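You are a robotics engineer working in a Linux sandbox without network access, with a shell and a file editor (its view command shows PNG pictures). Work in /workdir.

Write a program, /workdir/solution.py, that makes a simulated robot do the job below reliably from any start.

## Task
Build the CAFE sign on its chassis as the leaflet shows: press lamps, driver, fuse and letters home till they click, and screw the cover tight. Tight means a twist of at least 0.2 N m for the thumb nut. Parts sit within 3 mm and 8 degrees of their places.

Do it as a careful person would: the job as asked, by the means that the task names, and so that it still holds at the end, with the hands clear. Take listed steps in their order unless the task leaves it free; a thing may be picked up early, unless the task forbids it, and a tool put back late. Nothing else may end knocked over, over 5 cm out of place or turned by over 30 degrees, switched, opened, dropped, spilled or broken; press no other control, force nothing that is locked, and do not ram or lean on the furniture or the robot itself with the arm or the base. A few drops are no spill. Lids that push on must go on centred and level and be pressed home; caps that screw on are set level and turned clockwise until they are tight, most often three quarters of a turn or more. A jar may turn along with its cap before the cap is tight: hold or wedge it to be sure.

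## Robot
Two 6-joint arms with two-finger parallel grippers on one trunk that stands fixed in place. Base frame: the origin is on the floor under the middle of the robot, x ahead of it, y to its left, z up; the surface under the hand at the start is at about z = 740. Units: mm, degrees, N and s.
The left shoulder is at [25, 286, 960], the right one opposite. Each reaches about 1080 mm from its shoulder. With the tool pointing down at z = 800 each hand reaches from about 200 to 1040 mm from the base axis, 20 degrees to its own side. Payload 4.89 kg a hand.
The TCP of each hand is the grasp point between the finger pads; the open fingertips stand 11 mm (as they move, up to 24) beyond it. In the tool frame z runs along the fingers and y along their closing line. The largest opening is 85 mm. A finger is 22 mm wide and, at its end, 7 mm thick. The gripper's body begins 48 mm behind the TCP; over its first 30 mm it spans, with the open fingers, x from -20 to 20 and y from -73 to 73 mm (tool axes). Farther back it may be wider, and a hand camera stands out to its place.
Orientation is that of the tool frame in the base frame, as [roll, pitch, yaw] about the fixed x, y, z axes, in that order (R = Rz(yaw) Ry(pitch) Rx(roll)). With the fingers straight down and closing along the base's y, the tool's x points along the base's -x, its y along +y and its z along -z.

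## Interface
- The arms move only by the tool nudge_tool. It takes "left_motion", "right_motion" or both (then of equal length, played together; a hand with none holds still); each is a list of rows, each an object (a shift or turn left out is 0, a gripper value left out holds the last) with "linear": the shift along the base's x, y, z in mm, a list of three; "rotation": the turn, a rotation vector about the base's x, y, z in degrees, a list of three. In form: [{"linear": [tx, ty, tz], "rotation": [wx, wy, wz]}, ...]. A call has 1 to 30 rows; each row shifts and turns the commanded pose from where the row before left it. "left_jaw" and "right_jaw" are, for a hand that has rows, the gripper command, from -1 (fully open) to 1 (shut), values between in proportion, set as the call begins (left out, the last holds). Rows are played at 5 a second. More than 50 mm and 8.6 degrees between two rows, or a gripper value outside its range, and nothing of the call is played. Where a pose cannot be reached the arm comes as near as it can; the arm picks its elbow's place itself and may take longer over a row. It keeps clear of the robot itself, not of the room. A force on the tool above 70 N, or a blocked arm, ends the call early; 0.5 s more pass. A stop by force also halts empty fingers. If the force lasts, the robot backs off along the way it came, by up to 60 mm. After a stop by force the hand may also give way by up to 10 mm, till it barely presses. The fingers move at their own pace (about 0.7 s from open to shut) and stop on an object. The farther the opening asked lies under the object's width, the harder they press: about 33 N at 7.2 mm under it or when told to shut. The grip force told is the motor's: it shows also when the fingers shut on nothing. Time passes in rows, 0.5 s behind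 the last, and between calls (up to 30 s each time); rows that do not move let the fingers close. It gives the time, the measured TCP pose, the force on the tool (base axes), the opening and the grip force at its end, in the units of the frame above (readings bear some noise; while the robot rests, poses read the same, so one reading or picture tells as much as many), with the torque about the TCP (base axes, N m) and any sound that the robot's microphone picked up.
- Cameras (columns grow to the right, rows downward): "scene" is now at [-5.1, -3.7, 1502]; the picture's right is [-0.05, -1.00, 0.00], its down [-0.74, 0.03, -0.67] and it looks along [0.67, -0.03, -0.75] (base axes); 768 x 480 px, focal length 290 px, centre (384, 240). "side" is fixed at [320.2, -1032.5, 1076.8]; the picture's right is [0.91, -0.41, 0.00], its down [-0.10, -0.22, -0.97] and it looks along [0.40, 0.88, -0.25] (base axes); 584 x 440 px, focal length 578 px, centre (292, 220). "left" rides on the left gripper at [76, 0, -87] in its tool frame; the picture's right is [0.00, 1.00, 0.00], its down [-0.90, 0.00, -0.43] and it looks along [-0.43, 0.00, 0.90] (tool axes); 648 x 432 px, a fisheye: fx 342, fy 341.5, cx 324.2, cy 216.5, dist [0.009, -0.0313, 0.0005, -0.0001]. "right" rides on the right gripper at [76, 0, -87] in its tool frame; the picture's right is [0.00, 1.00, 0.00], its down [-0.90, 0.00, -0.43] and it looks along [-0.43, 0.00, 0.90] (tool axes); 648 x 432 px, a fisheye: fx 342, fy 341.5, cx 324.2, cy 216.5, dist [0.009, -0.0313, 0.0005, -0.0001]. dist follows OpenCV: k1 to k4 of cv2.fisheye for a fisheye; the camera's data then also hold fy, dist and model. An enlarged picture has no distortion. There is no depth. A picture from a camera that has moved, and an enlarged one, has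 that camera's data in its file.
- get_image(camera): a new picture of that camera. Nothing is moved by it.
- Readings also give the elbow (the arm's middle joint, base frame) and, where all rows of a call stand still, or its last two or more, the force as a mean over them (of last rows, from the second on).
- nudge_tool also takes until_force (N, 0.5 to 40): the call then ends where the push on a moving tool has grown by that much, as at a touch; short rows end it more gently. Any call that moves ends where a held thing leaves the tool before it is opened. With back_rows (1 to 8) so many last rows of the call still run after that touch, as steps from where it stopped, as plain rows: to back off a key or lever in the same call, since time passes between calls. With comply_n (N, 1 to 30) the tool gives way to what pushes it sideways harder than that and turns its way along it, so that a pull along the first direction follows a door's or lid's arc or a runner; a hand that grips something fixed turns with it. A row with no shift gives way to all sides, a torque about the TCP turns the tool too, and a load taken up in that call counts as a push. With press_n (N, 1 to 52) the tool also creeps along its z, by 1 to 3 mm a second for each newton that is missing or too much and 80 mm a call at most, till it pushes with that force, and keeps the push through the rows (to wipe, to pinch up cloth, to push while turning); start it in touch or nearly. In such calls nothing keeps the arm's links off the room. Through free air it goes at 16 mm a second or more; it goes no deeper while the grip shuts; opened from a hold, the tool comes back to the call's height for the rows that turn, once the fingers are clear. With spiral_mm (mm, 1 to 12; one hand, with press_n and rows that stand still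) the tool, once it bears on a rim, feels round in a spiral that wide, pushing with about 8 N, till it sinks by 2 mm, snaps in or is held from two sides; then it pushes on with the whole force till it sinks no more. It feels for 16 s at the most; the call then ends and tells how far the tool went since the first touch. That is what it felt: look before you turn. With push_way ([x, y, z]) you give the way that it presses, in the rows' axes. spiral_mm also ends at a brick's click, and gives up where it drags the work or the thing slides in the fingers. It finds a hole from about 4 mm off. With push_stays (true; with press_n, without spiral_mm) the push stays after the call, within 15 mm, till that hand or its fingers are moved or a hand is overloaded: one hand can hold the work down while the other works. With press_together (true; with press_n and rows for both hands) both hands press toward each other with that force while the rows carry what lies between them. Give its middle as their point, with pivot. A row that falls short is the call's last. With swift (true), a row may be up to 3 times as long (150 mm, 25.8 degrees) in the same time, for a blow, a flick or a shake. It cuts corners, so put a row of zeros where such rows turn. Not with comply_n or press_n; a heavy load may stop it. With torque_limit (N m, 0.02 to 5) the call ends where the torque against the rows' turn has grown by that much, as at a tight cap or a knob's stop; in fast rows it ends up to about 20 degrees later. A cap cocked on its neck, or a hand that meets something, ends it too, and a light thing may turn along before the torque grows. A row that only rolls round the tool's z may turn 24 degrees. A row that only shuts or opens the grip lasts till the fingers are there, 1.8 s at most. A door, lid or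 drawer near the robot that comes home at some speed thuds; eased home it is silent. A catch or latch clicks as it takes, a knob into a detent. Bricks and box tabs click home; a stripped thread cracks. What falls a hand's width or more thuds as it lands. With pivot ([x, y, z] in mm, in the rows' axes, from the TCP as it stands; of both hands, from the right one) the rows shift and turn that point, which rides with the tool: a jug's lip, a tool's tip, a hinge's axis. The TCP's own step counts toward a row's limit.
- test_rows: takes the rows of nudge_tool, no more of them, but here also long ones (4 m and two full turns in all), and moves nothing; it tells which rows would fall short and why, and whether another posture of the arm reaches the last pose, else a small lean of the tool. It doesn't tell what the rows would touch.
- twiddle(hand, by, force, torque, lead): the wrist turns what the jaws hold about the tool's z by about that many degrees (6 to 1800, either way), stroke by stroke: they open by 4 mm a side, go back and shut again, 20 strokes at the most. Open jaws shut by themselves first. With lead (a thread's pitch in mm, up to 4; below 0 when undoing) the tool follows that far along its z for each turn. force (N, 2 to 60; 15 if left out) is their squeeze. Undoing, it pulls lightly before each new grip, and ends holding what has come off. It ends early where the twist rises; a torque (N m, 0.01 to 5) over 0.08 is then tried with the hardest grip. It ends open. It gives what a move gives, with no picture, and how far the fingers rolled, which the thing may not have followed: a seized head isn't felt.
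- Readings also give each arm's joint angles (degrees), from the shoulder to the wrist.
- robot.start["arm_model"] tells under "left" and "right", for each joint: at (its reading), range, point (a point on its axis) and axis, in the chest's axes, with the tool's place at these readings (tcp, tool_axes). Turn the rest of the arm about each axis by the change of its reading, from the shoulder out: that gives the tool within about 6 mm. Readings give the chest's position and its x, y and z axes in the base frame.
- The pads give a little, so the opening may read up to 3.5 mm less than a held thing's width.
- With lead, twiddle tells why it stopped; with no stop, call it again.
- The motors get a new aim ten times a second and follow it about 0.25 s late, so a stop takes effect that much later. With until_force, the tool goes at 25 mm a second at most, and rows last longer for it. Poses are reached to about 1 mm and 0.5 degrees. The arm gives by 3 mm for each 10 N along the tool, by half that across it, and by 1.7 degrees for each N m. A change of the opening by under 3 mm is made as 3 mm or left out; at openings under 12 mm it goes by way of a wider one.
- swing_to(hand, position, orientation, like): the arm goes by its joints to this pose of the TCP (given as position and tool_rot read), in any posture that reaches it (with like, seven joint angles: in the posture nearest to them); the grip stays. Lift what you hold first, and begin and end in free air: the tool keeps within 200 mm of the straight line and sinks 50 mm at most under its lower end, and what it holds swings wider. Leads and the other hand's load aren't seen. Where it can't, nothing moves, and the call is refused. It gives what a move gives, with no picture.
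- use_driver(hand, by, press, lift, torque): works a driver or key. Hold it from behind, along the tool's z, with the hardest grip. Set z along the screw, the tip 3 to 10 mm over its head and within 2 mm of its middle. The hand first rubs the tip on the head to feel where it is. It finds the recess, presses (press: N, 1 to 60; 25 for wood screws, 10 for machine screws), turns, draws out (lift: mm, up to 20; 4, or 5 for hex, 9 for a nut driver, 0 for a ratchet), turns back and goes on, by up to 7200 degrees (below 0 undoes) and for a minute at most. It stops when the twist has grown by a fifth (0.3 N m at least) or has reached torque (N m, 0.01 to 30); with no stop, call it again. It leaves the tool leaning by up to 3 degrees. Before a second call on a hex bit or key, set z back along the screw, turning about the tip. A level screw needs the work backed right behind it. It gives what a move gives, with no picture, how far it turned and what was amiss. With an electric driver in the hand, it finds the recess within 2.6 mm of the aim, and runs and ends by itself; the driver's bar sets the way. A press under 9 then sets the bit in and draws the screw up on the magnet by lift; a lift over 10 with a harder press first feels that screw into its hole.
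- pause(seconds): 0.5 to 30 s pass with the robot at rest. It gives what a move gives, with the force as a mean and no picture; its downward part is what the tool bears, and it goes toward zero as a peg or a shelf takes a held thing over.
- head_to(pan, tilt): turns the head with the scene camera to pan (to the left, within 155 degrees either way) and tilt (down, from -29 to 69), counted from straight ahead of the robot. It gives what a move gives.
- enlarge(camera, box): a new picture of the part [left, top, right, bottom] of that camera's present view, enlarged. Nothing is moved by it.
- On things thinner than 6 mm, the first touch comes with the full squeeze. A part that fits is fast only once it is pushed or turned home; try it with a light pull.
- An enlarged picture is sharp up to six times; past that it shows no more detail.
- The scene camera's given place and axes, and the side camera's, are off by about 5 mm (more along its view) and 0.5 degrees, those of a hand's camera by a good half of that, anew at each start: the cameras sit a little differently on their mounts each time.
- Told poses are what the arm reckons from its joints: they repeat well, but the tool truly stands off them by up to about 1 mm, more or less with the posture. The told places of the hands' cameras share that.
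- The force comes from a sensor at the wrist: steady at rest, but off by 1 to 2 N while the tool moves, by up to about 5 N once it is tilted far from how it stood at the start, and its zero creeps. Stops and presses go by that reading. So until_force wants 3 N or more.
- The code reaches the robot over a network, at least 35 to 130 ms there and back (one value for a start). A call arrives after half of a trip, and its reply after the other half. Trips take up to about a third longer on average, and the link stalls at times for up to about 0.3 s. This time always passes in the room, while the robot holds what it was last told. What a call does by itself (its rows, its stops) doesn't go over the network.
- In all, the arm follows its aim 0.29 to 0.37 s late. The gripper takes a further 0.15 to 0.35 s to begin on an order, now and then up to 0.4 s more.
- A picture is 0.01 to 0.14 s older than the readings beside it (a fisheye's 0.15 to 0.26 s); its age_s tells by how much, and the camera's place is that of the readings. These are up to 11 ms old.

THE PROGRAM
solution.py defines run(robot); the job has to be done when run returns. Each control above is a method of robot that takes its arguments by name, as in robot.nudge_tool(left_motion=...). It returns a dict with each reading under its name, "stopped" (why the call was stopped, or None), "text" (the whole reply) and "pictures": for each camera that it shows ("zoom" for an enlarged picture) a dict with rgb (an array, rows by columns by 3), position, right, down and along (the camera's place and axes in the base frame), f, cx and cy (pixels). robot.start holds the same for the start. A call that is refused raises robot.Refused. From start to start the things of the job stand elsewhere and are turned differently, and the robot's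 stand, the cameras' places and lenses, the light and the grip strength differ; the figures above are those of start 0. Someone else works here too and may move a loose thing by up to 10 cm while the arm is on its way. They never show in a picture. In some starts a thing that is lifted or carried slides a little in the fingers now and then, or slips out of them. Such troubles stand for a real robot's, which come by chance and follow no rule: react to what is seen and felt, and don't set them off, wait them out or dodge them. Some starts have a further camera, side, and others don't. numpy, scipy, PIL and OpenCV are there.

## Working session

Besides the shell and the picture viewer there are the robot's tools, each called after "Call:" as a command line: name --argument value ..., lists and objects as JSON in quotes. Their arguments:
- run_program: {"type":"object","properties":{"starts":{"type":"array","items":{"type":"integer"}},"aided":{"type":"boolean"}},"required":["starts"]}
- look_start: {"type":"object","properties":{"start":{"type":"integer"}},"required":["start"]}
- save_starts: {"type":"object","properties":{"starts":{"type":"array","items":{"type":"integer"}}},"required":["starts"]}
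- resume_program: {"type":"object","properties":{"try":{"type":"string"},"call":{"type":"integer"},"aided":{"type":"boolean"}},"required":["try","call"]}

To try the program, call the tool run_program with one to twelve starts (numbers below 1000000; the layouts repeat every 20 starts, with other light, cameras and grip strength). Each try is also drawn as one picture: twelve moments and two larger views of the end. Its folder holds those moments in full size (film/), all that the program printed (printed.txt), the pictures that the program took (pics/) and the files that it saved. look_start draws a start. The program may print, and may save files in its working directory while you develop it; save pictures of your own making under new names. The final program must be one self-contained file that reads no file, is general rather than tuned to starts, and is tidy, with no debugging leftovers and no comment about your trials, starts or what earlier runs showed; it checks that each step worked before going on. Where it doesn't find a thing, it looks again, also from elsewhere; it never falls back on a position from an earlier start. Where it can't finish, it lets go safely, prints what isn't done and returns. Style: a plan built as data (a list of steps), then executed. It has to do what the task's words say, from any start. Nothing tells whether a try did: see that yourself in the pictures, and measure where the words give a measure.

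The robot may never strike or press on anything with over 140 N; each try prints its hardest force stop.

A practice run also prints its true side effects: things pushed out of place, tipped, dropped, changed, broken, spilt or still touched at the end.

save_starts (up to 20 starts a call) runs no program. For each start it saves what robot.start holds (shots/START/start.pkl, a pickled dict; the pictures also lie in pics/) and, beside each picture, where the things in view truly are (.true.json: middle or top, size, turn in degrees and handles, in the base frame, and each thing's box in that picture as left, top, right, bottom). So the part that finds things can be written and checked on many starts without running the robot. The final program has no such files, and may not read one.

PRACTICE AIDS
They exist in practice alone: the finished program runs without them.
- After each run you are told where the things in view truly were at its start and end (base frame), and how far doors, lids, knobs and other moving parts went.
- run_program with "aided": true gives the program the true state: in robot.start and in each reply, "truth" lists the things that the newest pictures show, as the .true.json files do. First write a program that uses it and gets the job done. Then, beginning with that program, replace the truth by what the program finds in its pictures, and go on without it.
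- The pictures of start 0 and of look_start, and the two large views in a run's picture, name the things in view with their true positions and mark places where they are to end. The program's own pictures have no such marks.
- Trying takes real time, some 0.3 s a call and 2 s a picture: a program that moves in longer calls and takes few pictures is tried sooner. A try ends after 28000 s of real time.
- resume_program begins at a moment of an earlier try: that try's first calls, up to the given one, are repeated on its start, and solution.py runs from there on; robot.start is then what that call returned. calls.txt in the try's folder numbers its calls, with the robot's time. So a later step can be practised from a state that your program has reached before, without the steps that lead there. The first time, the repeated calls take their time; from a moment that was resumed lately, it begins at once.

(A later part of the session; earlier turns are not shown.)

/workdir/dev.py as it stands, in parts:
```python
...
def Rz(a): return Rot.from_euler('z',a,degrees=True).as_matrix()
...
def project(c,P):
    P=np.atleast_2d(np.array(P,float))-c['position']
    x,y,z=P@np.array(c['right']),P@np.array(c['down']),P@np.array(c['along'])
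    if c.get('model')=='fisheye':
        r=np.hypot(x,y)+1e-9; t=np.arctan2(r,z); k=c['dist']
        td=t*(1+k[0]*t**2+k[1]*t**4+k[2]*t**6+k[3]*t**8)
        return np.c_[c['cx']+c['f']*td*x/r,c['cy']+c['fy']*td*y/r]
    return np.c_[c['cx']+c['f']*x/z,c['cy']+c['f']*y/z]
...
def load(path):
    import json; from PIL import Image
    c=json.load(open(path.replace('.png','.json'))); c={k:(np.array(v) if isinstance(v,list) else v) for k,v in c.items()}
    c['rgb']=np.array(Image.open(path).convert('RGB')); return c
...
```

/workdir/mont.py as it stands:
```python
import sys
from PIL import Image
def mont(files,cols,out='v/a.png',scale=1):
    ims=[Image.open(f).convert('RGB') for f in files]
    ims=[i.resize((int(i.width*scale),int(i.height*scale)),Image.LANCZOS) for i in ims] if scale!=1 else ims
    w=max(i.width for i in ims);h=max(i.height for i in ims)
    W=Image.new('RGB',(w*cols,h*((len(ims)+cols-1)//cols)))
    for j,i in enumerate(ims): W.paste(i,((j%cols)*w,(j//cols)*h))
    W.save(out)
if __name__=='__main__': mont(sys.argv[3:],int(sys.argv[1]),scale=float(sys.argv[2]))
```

Call:
run_program --starts '[0,2,4,6,8,9,13,18]' --aided true

```text
start 0: the program ran to its end; ended at 30 s after 29 calls; force stops 0; side effects: none; picture: runs/009_start0/film.png
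truly, at the start (base frame, mm): sign chassis middle [744.0, -122.0, 772.0], turned -92.0 degrees; driver cover middle [788.0, 132.0, 754.0], turned -64.0 degrees; letter collar middle [657.0, 307.0, 754.0], turned -15.0 degrees; letter collar middle [754.0, 369.0, 754.0], turned -148.0 degrees; letter collar middle [619.0, 208.0, 754.0], turned -118.0 degrees; letter collar middle [843.0, 258.0, 754.0], turned 18.0 degrees; lamp module middle [589.0, 18.0, 748.0], turned 128.0 degrees; letter face middle [814.0, -357.0, 750.0], turned -50.0 degrees; lamp module middle [618.0, -274.0, 748.0], turned 163.0 degrees; letter face middle [754.0, -588.0, 750.0], turned 8.0 degrees; lamp module middle [541.0, 194.0, 748.0], turned 112.0 degrees; letter face middle [724.0, -424.0, 750.0], turned -84.0 degrees; lamp module middle [671.0, -338.0, 748.0], turned 38.0 degrees; letter face middle [557.0, -134.0, 750.0], turned -34.0 degrees; lamp driver middle [664.0, 109.0, 749.0], turned -31.0 degrees; fuse cartridge middle [662.0, -433.0, 751.0], turned 66.0 degrees
truly, at the end (base frame, mm): sign chassis middle [744.0, -122.0, 772.0], turned -92.0 degrees; driver cover middle [788.0, 132.0, 754.0], turned -64.0 degrees; letter collar middle [657.0, 307.0, 754.0], turned -15.0 degrees; letter collar middle [754.0, 369.0, 754.0], turned -148.0 degrees; letter collar middle [619.0, 208.0, 754.0], turned -118.0 degrees; letter collar middle [843.0, 258.0, 754.0], turned 18.0 degrees; lamp module middle [589.0, 18.0, 748.0], turned 128.0 degrees; letter face middle [814.0, -357.0, 750.0], turned -50.0 degrees; lamp module middle [618.0, -274.0, 748.0], turned 163.0 degrees; letter face middle [754.0, -588.0, 750.0], turned 8.0 degrees; lamp module middle [541.0, 194.0, 748.0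], turned 112.0 degrees; letter face middle [724.0, -424.0, 750.0], turned -84.0 degrees; lamp module middle [671.0, -338.0, 748.0], turned 38.0 degrees; letter face middle [557.0, -134.0, 750.0], turned -34.0 degrees; lamp driver middle [664.0, 109.0, 749.0], turned -31.0 degrees; fuse cartridge middle [662.0, -433.0, 751.0], turned 66.0 degrees

start 2: the program ran to its end; ended at 19 s after 18 calls; force stops 0; side effects: none; picture: runs/009_start2/film.png
truly, at the start (base frame, mm): sign chassis middle [788.0, -105.0, 772.0], turned -90.0 degrees; driver cover middle [825.0, 221.0, 754.0], turned -87.0 degrees; letter collar middle [748.0, 193.0, 754.0], turned -174.0 degrees; letter collar middle [928.0, 129.0, 754.0], turned 22.0 degrees; letter collar middle [1028.0, 192.0, 754.0], turned 6.0 degrees; letter collar middle [638.0, 288.0, 754.0], turned 19.0 degrees; lamp module middle [678.0, 144.0, 748.0], turned 73.0 degrees; letter face middle [927.0, -114.0, 750.0], turned -130.0 degrees; lamp module middle [617.0, -39.0, 748.0], turned -26.0 degrees; letter face middle [969.0, -377.0, 750.0], turned 180.0 degrees; lamp module middle [680.0, 67.0, 748.0], turned 105.0 degrees; letter face middle [734.0, -381.0, 750.0], turned -15.0 degrees; lamp module middle [657.0, -347.0, 748.0], turned 11.0 degrees; letter face middle [849.0, -379.0, 750.0], turned 111.0 degrees; lamp driver middle [631.0, -113.0, 749.0], turned -28.0 degrees; fuse cartridge middle [666.0, -35.0, 751.0], turned -112.0 degrees
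truly, at the end (base frame, mm): sign chassis middle [788.0, -105.0, 772.0], turned -90.0 degrees; driver cover middle [825.0, 221.0, 754.0], turned -87.0 degrees; letter collar middle [748.0, 193.0, 754.0], turned -174.0 degrees; letter collar middle [928.0, 129.0, 754.0], turned 22.0 degrees; letter collar middle [1028.0, 192.0, 754.0], turned 6.0 degrees; letter collar middle [638.0, 288.0, 754.0], turned 19.0 degrees; lamp module middle [678.0, 144.0, 748.0], turned 73.0 degrees; letter face middle [927.0, -114.0, 750.0], turned -130.0 degrees; lamp module middle [617.0, -39.0, 748.0], turned -26.0 degrees; letter face middle [969.0, -377.0, 750.0], turned 180.0 degrees; lamp module middle [680.0, 67.0, 748.0], turned 105.0 degrees; letter face middle [734.0, -381.0, 750.0], turned -15.0 degrees; lamp module middle [657.0, -347.0, 748.0], turned 11.0 degrees; letter face middle [849.0, -379.0, 750.0], turned 111.0 degrees; lamp driver middle [631.0, -113.0, 749.0], turned -28.0 degrees; fuse cartridge middle [666.0, -35.0, 751.0], turned -112.0 degrees

start 4: the program ran to its end; ended at 19 s after 18 calls; force stops 0; side effects: none; picture: runs/009_start4/film.png
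truly, at the start (base frame, mm): sign chassis middle [777.0, 89.0, 772.0], turned -81.0 degrees; driver cover middle [605.0, 487.0, 754.0], turned 83.0 degrees; letter collar middle [691.0, 446.0, 754.0], turned 13.0 degrees; letter collar middle [631.0, 227.0, 754.0], turned 75.0 degrees; letter collar middle [895.0, 463.0, 754.0], turned -73.0 degrees; letter collar middle [808.0, 378.0, 754.0], turned 14.0 degrees; lamp module middle [677.0, 560.0, 748.0], turned 112.0 degrees; letter face middle [847.0, -211.0, 750.0], turned -23.0 degrees; lamp module middle [574.0, 85.0, 748.0], turned 96.0 degrees; letter face middle [728.0, -177.0, 750.0], turned -26.0 degrees; lamp module middle [538.0, 394.0, 748.0], turned -112.0 degrees; letter face middle [824.0, -336.0, 750.0], turned 174.0 degrees; lamp module middle [618.0, 28.0, 748.0], turned -86.0 degrees; letter face middle [607.0, -267.0, 750.0], turned -46.0 degrees; lamp driver middle [660.0, 298.0, 749.0], turned -24.0 degrees; fuse cartridge middle [637.0, -18.0, 751.0], turned 140.0 degrees
truly, at the end (base frame, mm): sign chassis middle [777.0, 89.0, 772.0], turned -81.0 degrees; driver cover middle [605.0, 487.0, 754.0], turned 83.0 degrees; letter collar middle [691.0, 446.0, 754.0], turned 13.0 degrees; letter collar middle [631.0, 227.0, 754.0], turned 75.0 degrees; letter collar middle [895.0, 463.0, 754.0], turned -73.0 degrees; letter collar middle [808.0, 378.0, 754.0], turned 14.0 degrees; lamp module middle [677.0, 560.0, 748.0], turned 112.0 degrees; letter face middle [847.0, -211.0, 750.0], turned -23.0 degrees; lamp module middle [574.0, 85.0, 748.0], turned 96.0 degrees; letter face middle [728.0, -177.0, 750.0], turned -26.0 degrees; lamp module middle [538.0, 394.0, 748.0], turned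 -112.0 degrees; letter face middle [824.0, -336.0, 750.0], turned 174.0 degrees; lamp module middle [618.0, 28.0, 748.0], turned -86.0 degrees; letter face middle [607.0, -267.0, 750.0], turned -46.0 degrees; lamp driver middle [660.0, 298.0, 749.0], turned -24.0 degrees; fuse cartridge middle [637.0, -18.0, 751.0], turned 140.0 degrees

start 6: the program ran to its end; ended at 19 s after 18 calls; force stops 0; side effects: none; picture: runs/009_start6/film.png
truly, at the start (base frame, mm): sign chassis middle [880.0, 15.0, 772.0], turned -82.0 degrees; driver cover middle [622.0, 363.0, 754.0], turned 87.0 degrees; letter collar middle [934.0, 514.0, 754.0], turned -78.0 degrees; letter collar middle [763.0, 431.0, 754.0], turned 71.0 degrees; letter collar middle [654.0, 95.0, 754.0], turned 89.0 degrees; letter collar middle [659.0, 190.0, 754.0], turned -108.0 degrees; lamp module middle [712.0, 300.0, 748.0], turned 30.0 degrees; letter face middle [892.0, -328.0, 750.0], turned -38.0 degrees; lamp module middle [748.0, -38.0, 748.0], turned 77.0 degrees; letter face middle [712.0, -161.0, 750.0], turned 85.0 degrees; lamp module middle [738.0, 118.0, 748.0], turned -169.0 degrees; letter face middle [741.0, -323.0, 750.0], turned 90.0 degrees; lamp module middle [687.0, -25.0, 748.0], turned -46.0 degrees; letter face middle [987.0, -241.0, 750.0], turned 85.0 degrees; lamp driver middle [702.0, -240.0, 749.0], turned 129.0 degrees; fuse cartridge middle [972.0, -376.0, 751.0], turned 41.0 degrees
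truly, at the end (base frame, mm): sign chassis middle [880.0, 15.0, 772.0], turned -82.0 degrees; driver cover middle [622.0, 363.0, 754.0], turned 87.0 degrees; letter collar middle [934.0, 514.0, 754.0], turned -78.0 degrees; letter collar middle [763.0, 431.0, 754.0], turned 71.0 degrees; letter collar middle [654.0, 95.0, 754.0], turned 89.0 degrees; letter collar middle [659.0, 190.0, 754.0], turned -108.0 degrees; lamp module middle [712.0, 300.0, 748.0], turned 30.0 degrees; letter face middle [892.0, -328.0, 750.0], turned -38.0 degrees; lamp module middle [748.0, -38.0, 748.0], turned 77.0 degrees; letter face middle [712.0, -161.0, 750.0], turned 85.0 degrees; lamp module middle [738.0, 118.0, 748.0], turned -169.0 degrees; letter face middle [741.0, -323.0, 750.0], turned 90.0 degrees; lamp module middle [687.0, -25.0, 748.0], turned -46.0 degrees; letter face middle [987.0, -241.0, 750.0], turned 85.0 degrees; lamp driver middle [702.0, -240.0, 749.0], turned 129.0 degrees; fuse cartridge middle [972.0, -376.0, 751.0], turned 41.0 degrees

start 8: the program ran to its end; ended at 19 s after 18 calls; force stops 0; side effects: none; picture: runs/009_start8/film.png
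truly, at the start (base frame, mm): sign chassis middle [748.0, -66.0, 772.0], turned -91.0 degrees; driver cover middle [593.0, 224.0, 754.0], turned -128.0 degrees; letter collar middle [856.0, 210.0, 754.0], turned 46.0 degrees; letter collar middle [862.0, 11.0, 754.0], turned -89.0 degrees; letter collar middle [751.0, 256.0, 754.0], turned 49.0 degrees; letter collar middle [746.0, 170.0, 754.0], turned -2.0 degrees; lamp module middle [883.0, -141.0, 748.0], turned 27.0 degrees; letter face middle [592.0, -437.0, 750.0], turned 81.0 degrees; lamp module middle [662.0, -304.0, 748.0], turned 127.0 degrees; letter face middle [610.0, -187.0, 750.0], turned 40.0 degrees; lamp module middle [583.0, 4.0, 748.0], turned -3.0 degrees; letter face middle [813.0, -539.0, 750.0], turned 40.0 degrees; lamp module middle [566.0, -71.0, 748.0], turned -96.0 degrees; letter face middle [679.0, -426.0, 750.0], turned -97.0 degrees; lamp driver middle [785.0, -314.0, 749.0], turned -169.0 degrees; fuse cartridge middle [539.0, -534.0, 751.0], turned 109.0 degrees
truly, at the end (base frame, mm): sign chassis middle [748.0, -66.0, 772.0], turned -91.0 degrees; driver cover middle [593.0, 224.0, 754.0], turned -128.0 degrees; letter collar middle [856.0, 210.0, 754.0], turned 46.0 degrees; letter collar middle [862.0, 11.0, 754.0], turned -89.0 degrees; letter collar middle [751.0, 256.0, 754.0], turned 49.0 degrees; letter collar middle [746.0, 170.0, 754.0], turned -2.0 degrees; lamp module middle [883.0, -141.0, 748.0], turned 27.0 degrees; letter face middle [592.0, -437.0, 750.0], turned 81.0 degrees; lamp module middle [662.0, -304.0, 748.0], turned 127.0 degrees; letter face middle [610.0, -187.0, 750.0], turned 40.0 degrees; lamp module middle [583.0, 4.0, 748.0], turned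 -3.0 degrees; letter face middle [813.0, -539.0, 750.0], turned 40.0 degrees; lamp module middle [566.0, -71.0, 748.0], turned -96.0 degrees; letter face middle [679.0, -426.0, 750.0], turned -97.0 degrees; lamp driver middle [785.0, -314.0, 749.0], turned -169.0 degrees; fuse cartridge middle [539.0, -534.0, 751.0], turned 109.0 degrees

start 9: the program ran to its end; ended at 19 s after 18 calls; force stops 0; side effects: none; picture: runs/009_start9/film.png
truly, at the start (base frame, mm): sign chassis middle [881.0, 128.0, 772.0], turned 77.0 degrees; driver cover middle [743.0, 484.0, 754.0], turned -18.0 degrees; letter collar middle [894.0, 368.0, 754.0], turned 161.0 degrees; letter collar middle [687.0, 172.0, 754.0], turned 66.0 degrees; letter collar middle [1012.0, 442.0, 754.0], turned -104.0 degrees; letter collar middle [596.0, 296.0, 754.0], turned 160.0 degrees; lamp module middle [589.0, 195.0, 748.0], turned 101.0 degrees; letter face middle [872.0, -156.0, 750.0], turned -7.0 degrees; lamp module middle [766.0, 363.0, 748.0], turned 111.0 degrees; letter face middle [718.0, -14.0, 750.0], turned 11.0 degrees; lamp module middle [681.0, 56.0, 748.0], turned -96.0 degrees; letter face middle [613.0, -78.0, 750.0], turned 113.0 degrees; lamp module middle [735.0, 247.0, 748.0], turned -167.0 degrees; letter face middle [713.0, -140.0, 750.0], turned 154.0 degrees; lamp driver middle [735.0, 79.0, 749.0], turned 123.0 degrees; fuse cartridge middle [777.0, -177.0, 751.0], turned -38.0 degrees
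truly, at the end (base frame, mm): sign chassis middle [881.0, 128.0, 772.0], turned 77.0 degrees; driver cover middle [743.0, 484.0, 754.0], turned -18.0 degrees; letter collar middle [894.0, 368.0, 754.0], turned 161.0 degrees; letter collar middle [687.0, 172.0, 754.0], turned 66.0 degrees; letter collar middle [1012.0, 442.0, 754.0], turned -104.0 degrees; letter collar middle [596.0, 296.0, 754.0], turned 160.0 degrees; lamp module middle [589.0, 195.0, 748.0], turned 101.0 degrees; letter face middle [872.0, -156.0, 750.0], turned -7.0 degrees; lamp module middle [766.0, 363.0, 748.0], turned 111.0 degrees; letter face middle [718.0, -14.0, 750.0], turned 11.0 degrees; lamp module middle [681.0, 56.0, 748.0], turned -96.0 degrees; letter face middle [613.0, -78.0, 750.0], turned 113.0 degrees; lamp module middle [735.0, 247.0, 748.0], turned -167.0 degrees; letter face middle [713.0, -140.0, 750.0], turned 154.0 degrees; lamp driver middle [735.0, 79.0, 749.0], turned 123.0 degrees; fuse cartridge middle [777.0, -177.0, 751.0], turned -38.0 degrees

start 13: the program ran to its end; ended at 19 s after 18 calls; force stops 0; side effects: none; picture: runs/009_start13/film.png
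truly, at the start (base frame, mm): sign chassis middle [706.0, 79.0, 772.0], turned -72.0 degrees; driver cover middle [587.0, 506.0, 754.0], turned 92.0 degrees; letter collar middle [898.0, 521.0, 754.0], turned 53.0 degrees; letter collar middle [945.0, 371.0, 754.0], turned -95.0 degrees; letter collar middle [743.0, 482.0, 754.0], turned 123.0 degrees; letter collar middle [825.0, 334.0, 754.0], turned -157.0 degrees; lamp module middle [688.0, 285.0, 748.0], turned -163.0 degrees; letter face middle [868.0, -233.0, 750.0], turned 46.0 degrees; lamp module middle [660.0, 358.0, 748.0], turned -147.0 degrees; letter face middle [751.0, -209.0, 750.0], turned 127.0 degrees; lamp module middle [546.0, -158.0, 748.0], turned -106.0 degrees; letter face middle [640.0, -168.0, 750.0], turned -57.0 degrees; lamp module middle [606.0, 300.0, 748.0], turned -86.0 degrees; letter face middle [712.0, -317.0, 750.0], turned -25.0 degrees; lamp driver middle [590.0, -349.0, 749.0], turned 159.0 degrees; fuse cartridge middle [829.0, -361.0, 751.0], turned 177.0 degrees
truly, at the end (base frame, mm): sign chassis middle [706.0, 79.0, 772.0], turned -72.0 degrees; driver cover middle [587.0, 506.0, 754.0], turned 92.0 degrees; letter collar middle [898.0, 521.0, 754.0], turned 53.0 degrees; letter collar middle [945.0, 371.0, 754.0], turned -95.0 degrees; letter collar middle [743.0, 482.0, 754.0], turned 123.0 degrees; letter collar middle [825.0, 334.0, 754.0], turned -157.0 degrees; lamp module middle [688.0, 285.0, 748.0], turned -163.0 degrees; letter face middle [868.0, -233.0, 750.0], turned 46.0 degrees; lamp module middle [660.0, 358.0, 748.0], turned -147.0 degrees; letter face middle [751.0, -209.0, 750.0], turned 127.0 degrees; lamp module middle [546.0, -158.0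, 748.0], turned -106.0 degrees; letter face middle [640.0, -168.0, 750.0], turned -57.0 degrees; lamp module middle [606.0, 300.0, 748.0], turned -86.0 degrees; letter face middle [712.0, -317.0, 750.0], turned -25.0 degrees; lamp driver middle [590.0, -349.0, 749.0], turned 159.0 degrees; fuse cartridge middle [829.0, -361.0, 751.0], turned 177.0 degrees

start 18: the program ran to its end; ended at 18 s after 18 calls; force stops 0; side effects: none; picture: runs/009_start18/film.png
truly, at the start (base frame, mm): sign chassis middle [768.0, -148.0, 772.0], turned 84.0 degrees; driver cover middle [634.0, 19.0, 754.0], turned 90.0 degrees; letter collar middle [738.0, 180.0, 754.0], turned -124.0 degrees; letter collar middle [901.0, 112.0, 754.0], turned 44.0 degrees; letter collar middle [780.0, 365.0, 754.0], turned 48.0 degrees; letter collar middle [811.0, 71.0, 754.0], turned -150.0 degrees; lamp module middle [608.0, 240.0, 748.0], turned -85.0 degrees; letter face middle [931.0, -178.0, 750.0], turned 154.0 degrees; lamp module middle [642.0, 180.0, 748.0], turned -179.0 degrees; letter face middle [963.0, -377.0, 750.0], turned 105.0 degrees; lamp module middle [950.0, -104.0, 748.0], turned 47.0 degrees; letter face middle [603.0, -181.0, 750.0], turned -141.0 degrees; lamp module middle [922.0, -245.0, 748.0], turned 0.0 degrees; letter face middle [582.0, -445.0, 750.0], turned 103.0 degrees; lamp driver middle [682.0, -507.0, 749.0], turned 158.0 degrees; fuse cartridge middle [614.0, -256.0, 751.0], turned -142.0 degrees
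truly, at the end (base frame, mm): sign chassis middle [768.0, -148.0, 772.0], turned 84.0 degrees; driver cover middle [634.0, 19.0, 754.0], turned 90.0 degrees; letter collar middle [738.0, 180.0, 754.0], turned -124.0 degrees; letter collar middle [901.0, 112.0, 754.0], turned 44.0 degrees; letter collar middle [780.0, 365.0, 754.0], turned 48.0 degrees; letter collar middle [811.0, 71.0, 754.0], turned -150.0 degrees; lamp module middle [608.0, 240.0, 748.0], turned -85.0 degrees; letter face middle [931.0, -178.0, 750.0], turned 154.0 degrees; lamp module middle [642.0, 180.0, 748.0], turned -179.0 degrees; letter face middle [963.0, -377.0, 750.0], turned 105.0 degrees; lamp module middle [950.0, -104.0, 748.0], turned 47.0 degrees; letter face middle [603.0, -181.0, 750.0], turned -141.0 degrees; lamp module middle [922.0, -245.0, 748.0], turned 0.0 degrees; letter face middle [582.0, -445.0, 750.0], turned 103.0 degrees; lamp driver middle [682.0, -507.0, 749.0], turned 158.0 degrees; fuse cartridge middle [614.0, -256.0, 751.0], turned -142.0 degrees
```

```bash
cd /workdir
A=($(ls runs/009_start0/pics/*zoom.png)); python3 mont.py 3 0.85 ${A[@]:7:4} ${A[@]:11:2}; cp v/a.png v/b.png; B=($(ls runs/009_start8/pics/*zoom.png)); python3 mont.py 3 0.66 ${B[@]:0:6}
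```

```text
(no output)
```

View /workdir/v/b.png

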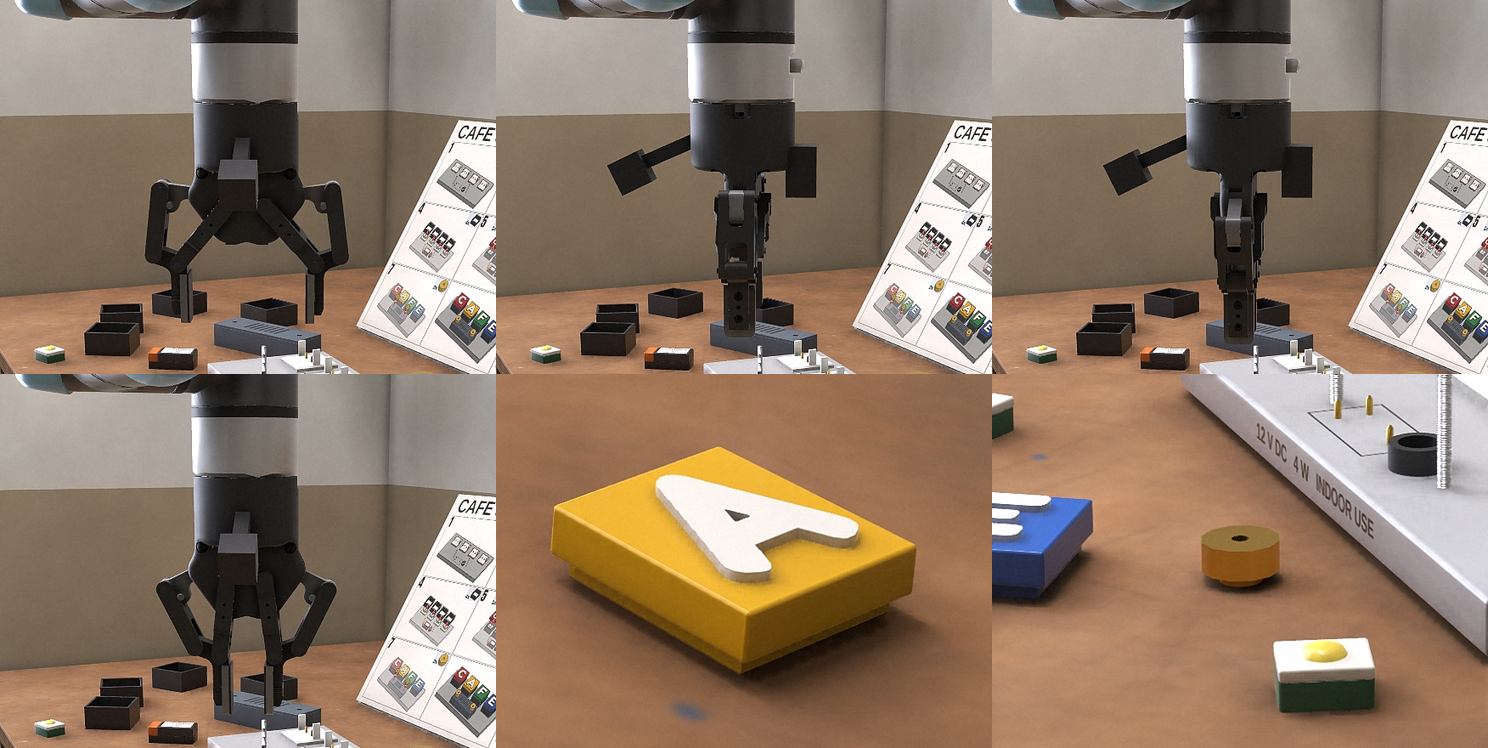

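View /workdir/v/a.png

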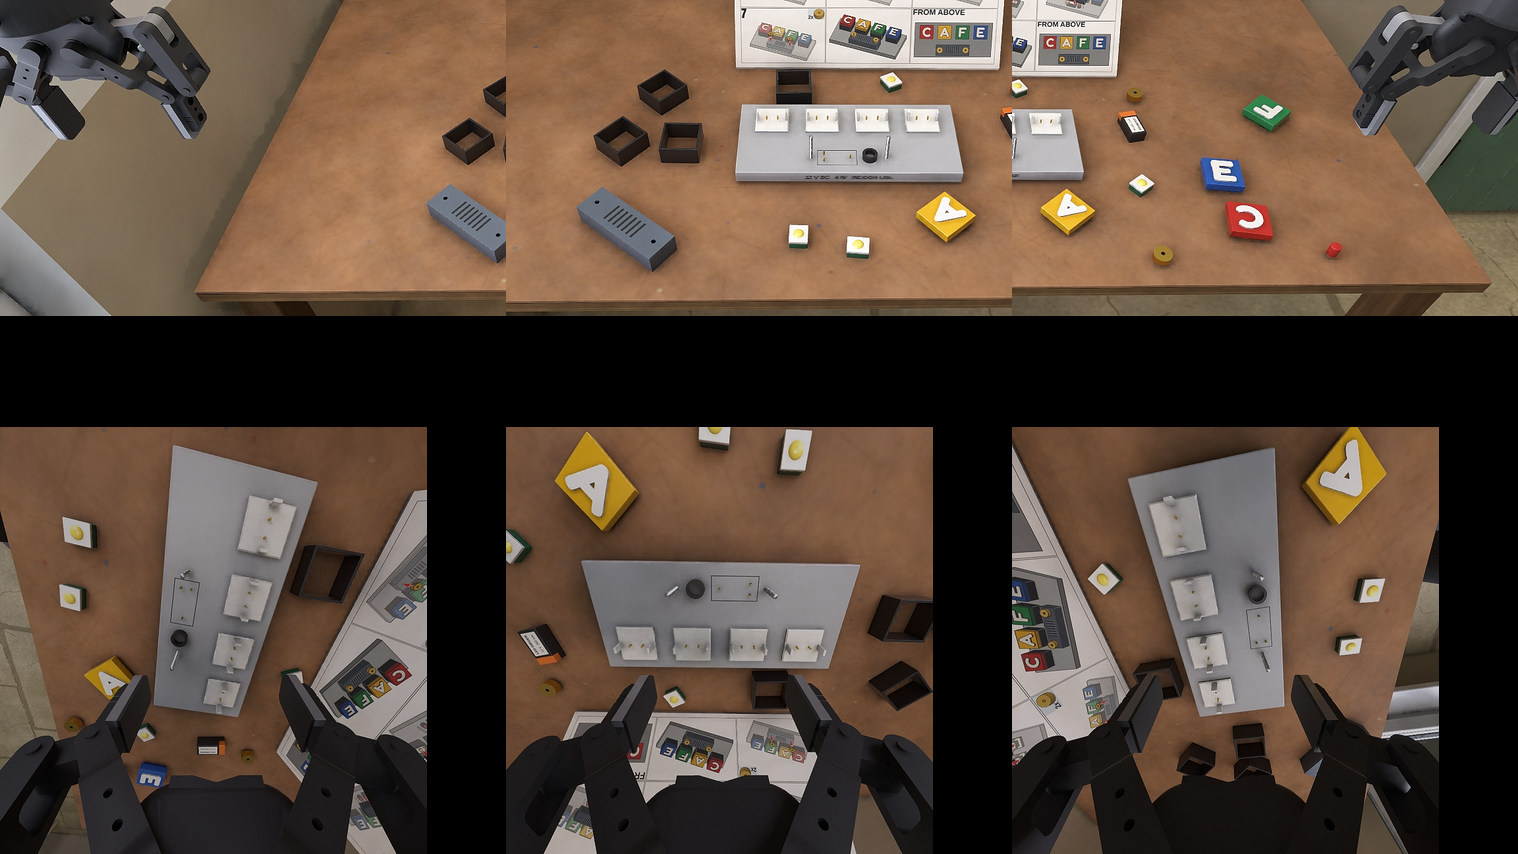

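```bash
cd /workdir
mkdir -p src; cat > src/10_geometry.py <<'E'
"""Builds the CAFE sign: lamps, driver, fuse, collars, letters, cover, thumb nuts.

The head camera surveys the table, the hand cameras measure each part and the
chassis just before they meet, and touch and sound confirm that a part is home.
Units are mm, degrees, N and s; poses are 4 x 4 matrices in the base frame.
"""
from dataclasses import dataclass, field

import cv2
import numpy as np
from scipy import ndimage
from scipy.optimize import least_squares
from scipy.spatial.transform import Rotation

TABLE = 740.0


class Trouble(Exception):
    """A step did not work out; it may be tried again."""


# ---------------------------------------------------------------- geometry

def frame(x=0.0, y=0.0, z=0.0, yaw=0.0, pitch=0.0, roll=0.0):
    pose = np.eye(4)
    pose[:3, :3] = Rotation.from_euler("xyz", [roll, pitch, yaw], degrees=True).as_matrix()
    pose[:3, 3] = x, y, z
    return pose


def shifted(pose, x=0.0, y=0.0, z=0.0):
    """The pose moved along the base's axes."""
    moved = pose.copy()
    moved[:3, 3] += x, y, z
    return moved


def apply(pose, points):
    return np.asarray(points, float) @ pose[:3, :3].T + pose[:3, 3]


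def inverse(pose):
    return np.linalg.inv(pose)


def yaw_of(pose):
    """The turn about the vertical, read from the y axis so that pitch does not matter."""
    return np.degrees(np.arctan2(-pose[0, 1], pose[1, 1]))


def wrap(angle, period=360.0):
    return (angle + period / 2) % period - period / 2


def apart(a, b):
    """The distance of two poses, seen from above."""
    return float(np.hypot(*(a[:2, 3] - b[:2, 3])))


class Solid:
    """An upright convex prism of one colour, with edges rounded by `bevel`."""

    def __init__(self, outline, z0, z1, colour=None, bevel=0.0, traced=True):
        self.outline = np.array(outline, float)
        self.z0, self.z1, self.colour, self.bevel, self.traced = z0, z1, colour, bevel, traced
        sides = np.roll(self.outline, -1, 0) - self.outline
        self.normals = np.c_[sides[:, 1], -sides[:, 0]] / np.hypot(*sides.T)[:, None]
        self.planes = np.vstack([np.c_[self.normals, np.zeros(len(sides))], [[0, 0, 1], [0, 0, -1]]])
        self.limits = np.r_[np.sum(self.normals * self.outline, 1), z1, -z0]
        self.corners = np.vstack([np.c_[self.outline, np.full(len(sides), z)] for z in (z0, z1)])

    def distance(self, points):
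        """How far the points are outside, at least."""
        return np.max(points @ self.planes.T - self.limits, axis=-1)

    def crossed(self, points, rays, grow, start):
        """Which of the lines from the points, from `start` on, pass through."""
        room = self.limits + grow - points @ self.planes.T
        pace = rays @ self.planes.T
        at = room / np.where(np.abs(pace) < 1e-9, 1e-9, pace)
        enter = np.max(np.where(pace < -1e-9, at, -np.inf), axis=1)
        leave = np.min(np.where(pace < -1e-9, np.inf, at), axis=1)
        return np.maximum(enter, start) < leave

    def silhouette(self, eye, spacing):
        """Points on the sharp core's outline as seen from `eye`, with their edges' directions."""
        before = np.roll(self.normals, 1, 0)
        mitre = (self.normals + before) / (1 + np.sum(self.normals * before, 1))[:, None]
        core = self.outline - self.bevel * mitre
        low, high = self.z0 + self.bevel, self.z1 - self.bevel
        facing = np.sum((eye[:2] - core) * self.normals, 1) > 0
        edges = []
        for i, (a, b) in enumerate(zip(core, np.roll(core, -1, 0))):
            z = low if facing[i] else high
            edges.append(([*a, z], [*b, z]))
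            if facing[i] != facing[i - 1] and high - low > spacing:
                edges.append(([*a, low], [*a, high]) if facing[i - 1] else ([*a, high], [*a, low]))
        points, directions = [], []
        for a, b in np.array(edges):
            length = np.linalg.norm(b - a)
            count = max(1, int(length / spacing))
            points.append(a + (np.arange(count)[:, None] + 0.5) / count * (b - a))
            directions.append(np.tile((b - a) / length, (count, 1)))
        return np.vstack(points), np.vstack(directions)


def box(x, y, length, width, z0, z1, colour=None, **more):
    corners = np.array([[1, 1], [-1, 1], [-1, -1], [1, -1]]) * [length / 2, width / 2]
    return Solid(corners + [x, y], z0, z1, colour, **more)


def disc(x, y, radius, z0, z1, colour=None, sides=24, **more):
    """A regular prism; `radius` is measured to its flats."""
    angles = (np.arange(sides) + 0.5) * 2 * np.pi / sides
    ring = np.c_[np.cos(angles), np.sin(angles)] * radius / np.cos(np.pi / sides)
    return Solid(ring + [x, y], z0, z1, colour, **more)


def stroke(points, width, z0, z1, colour):
    """A round-ended line through the points, as one solid for each stretch."""
    solids = []
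    for a, b in zip(np.array(points[:-1], float), np.array(points[1:], float)):
        angles = np.arctan2(*(b - a)[::-1]) + np.linspace(-np.pi / 2, np.pi / 2, 6)
        cap = np.c_[np.cos(angles), np.sin(angles)] * width / 2
        solids.append(Solid(np.vstack([b + cap, a - cap]), z0, z1, colour, traced=False))
    return solids


E
python3 - <<'E'
import sys; sys.path.insert(0,'/workdir')
from dev import *; import cv2
from PIL import Image
x=pickle.load(open('he0.pkl','rb'))
def cam(c,x):
    R=np.array([c['right'],c['down'],c['along']]).T
    R2=R@Rot.from_rotvec(x[3:6],degrees=True).as_matrix()
    return dict(c,position=c['position']+R@x[:3],right=R2[:,0],down=R2[:,1],along=R2[:,2])
def local(c,P,yaw,z,half,s=6):
    g=(np.arange(int(2*half*s))+.5)/s-half; U,V=np.meshgrid(g,-g)
    W=np.c_[U.ravel(),V.ravel(),np.zeros(U.size)]@Rz(yaw).T+[P[0],P[1],z]
    uv=project(c,W).reshape(*U.shape,2).astype(np.float32)-.5
    o=cv2.remap(c['rgb'],uv[...,0],uv[...,1],cv2.INTER_LINEAR)
    for k in range(-30,31,10):
        for j in range(-30,31,10): cv2.circle(o,(int((half+k)*s),int((half+j)*s)),1,(255,0,255),-1)
    return o
P='runs/004_start0/pics/'
ims=[local(cam(load(P+f'{n:03d}_zoom.png'),x),p,yaw,z,32) for n,p,yaw,z in ((45,(814,-357),-50,760),(49,(754,-588),8,760),(41,(724,-424),-84,760),(52,(557,-134),-34,760),(34,(618,-274),163,753),(56,(628.5,-171),0,756))]
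ims+=[local(load(P+'061_zoom.png'),(664,109),-31,758,32),local(load(P+'064_zoom.png'),(788,132),-64,768,64,3)]
Image.fromarray(np.vstack([np.hstack(ims[:4]),np.hstack(ims[4:])])).save('v/a.png')
E
```

```text
(no output)
```

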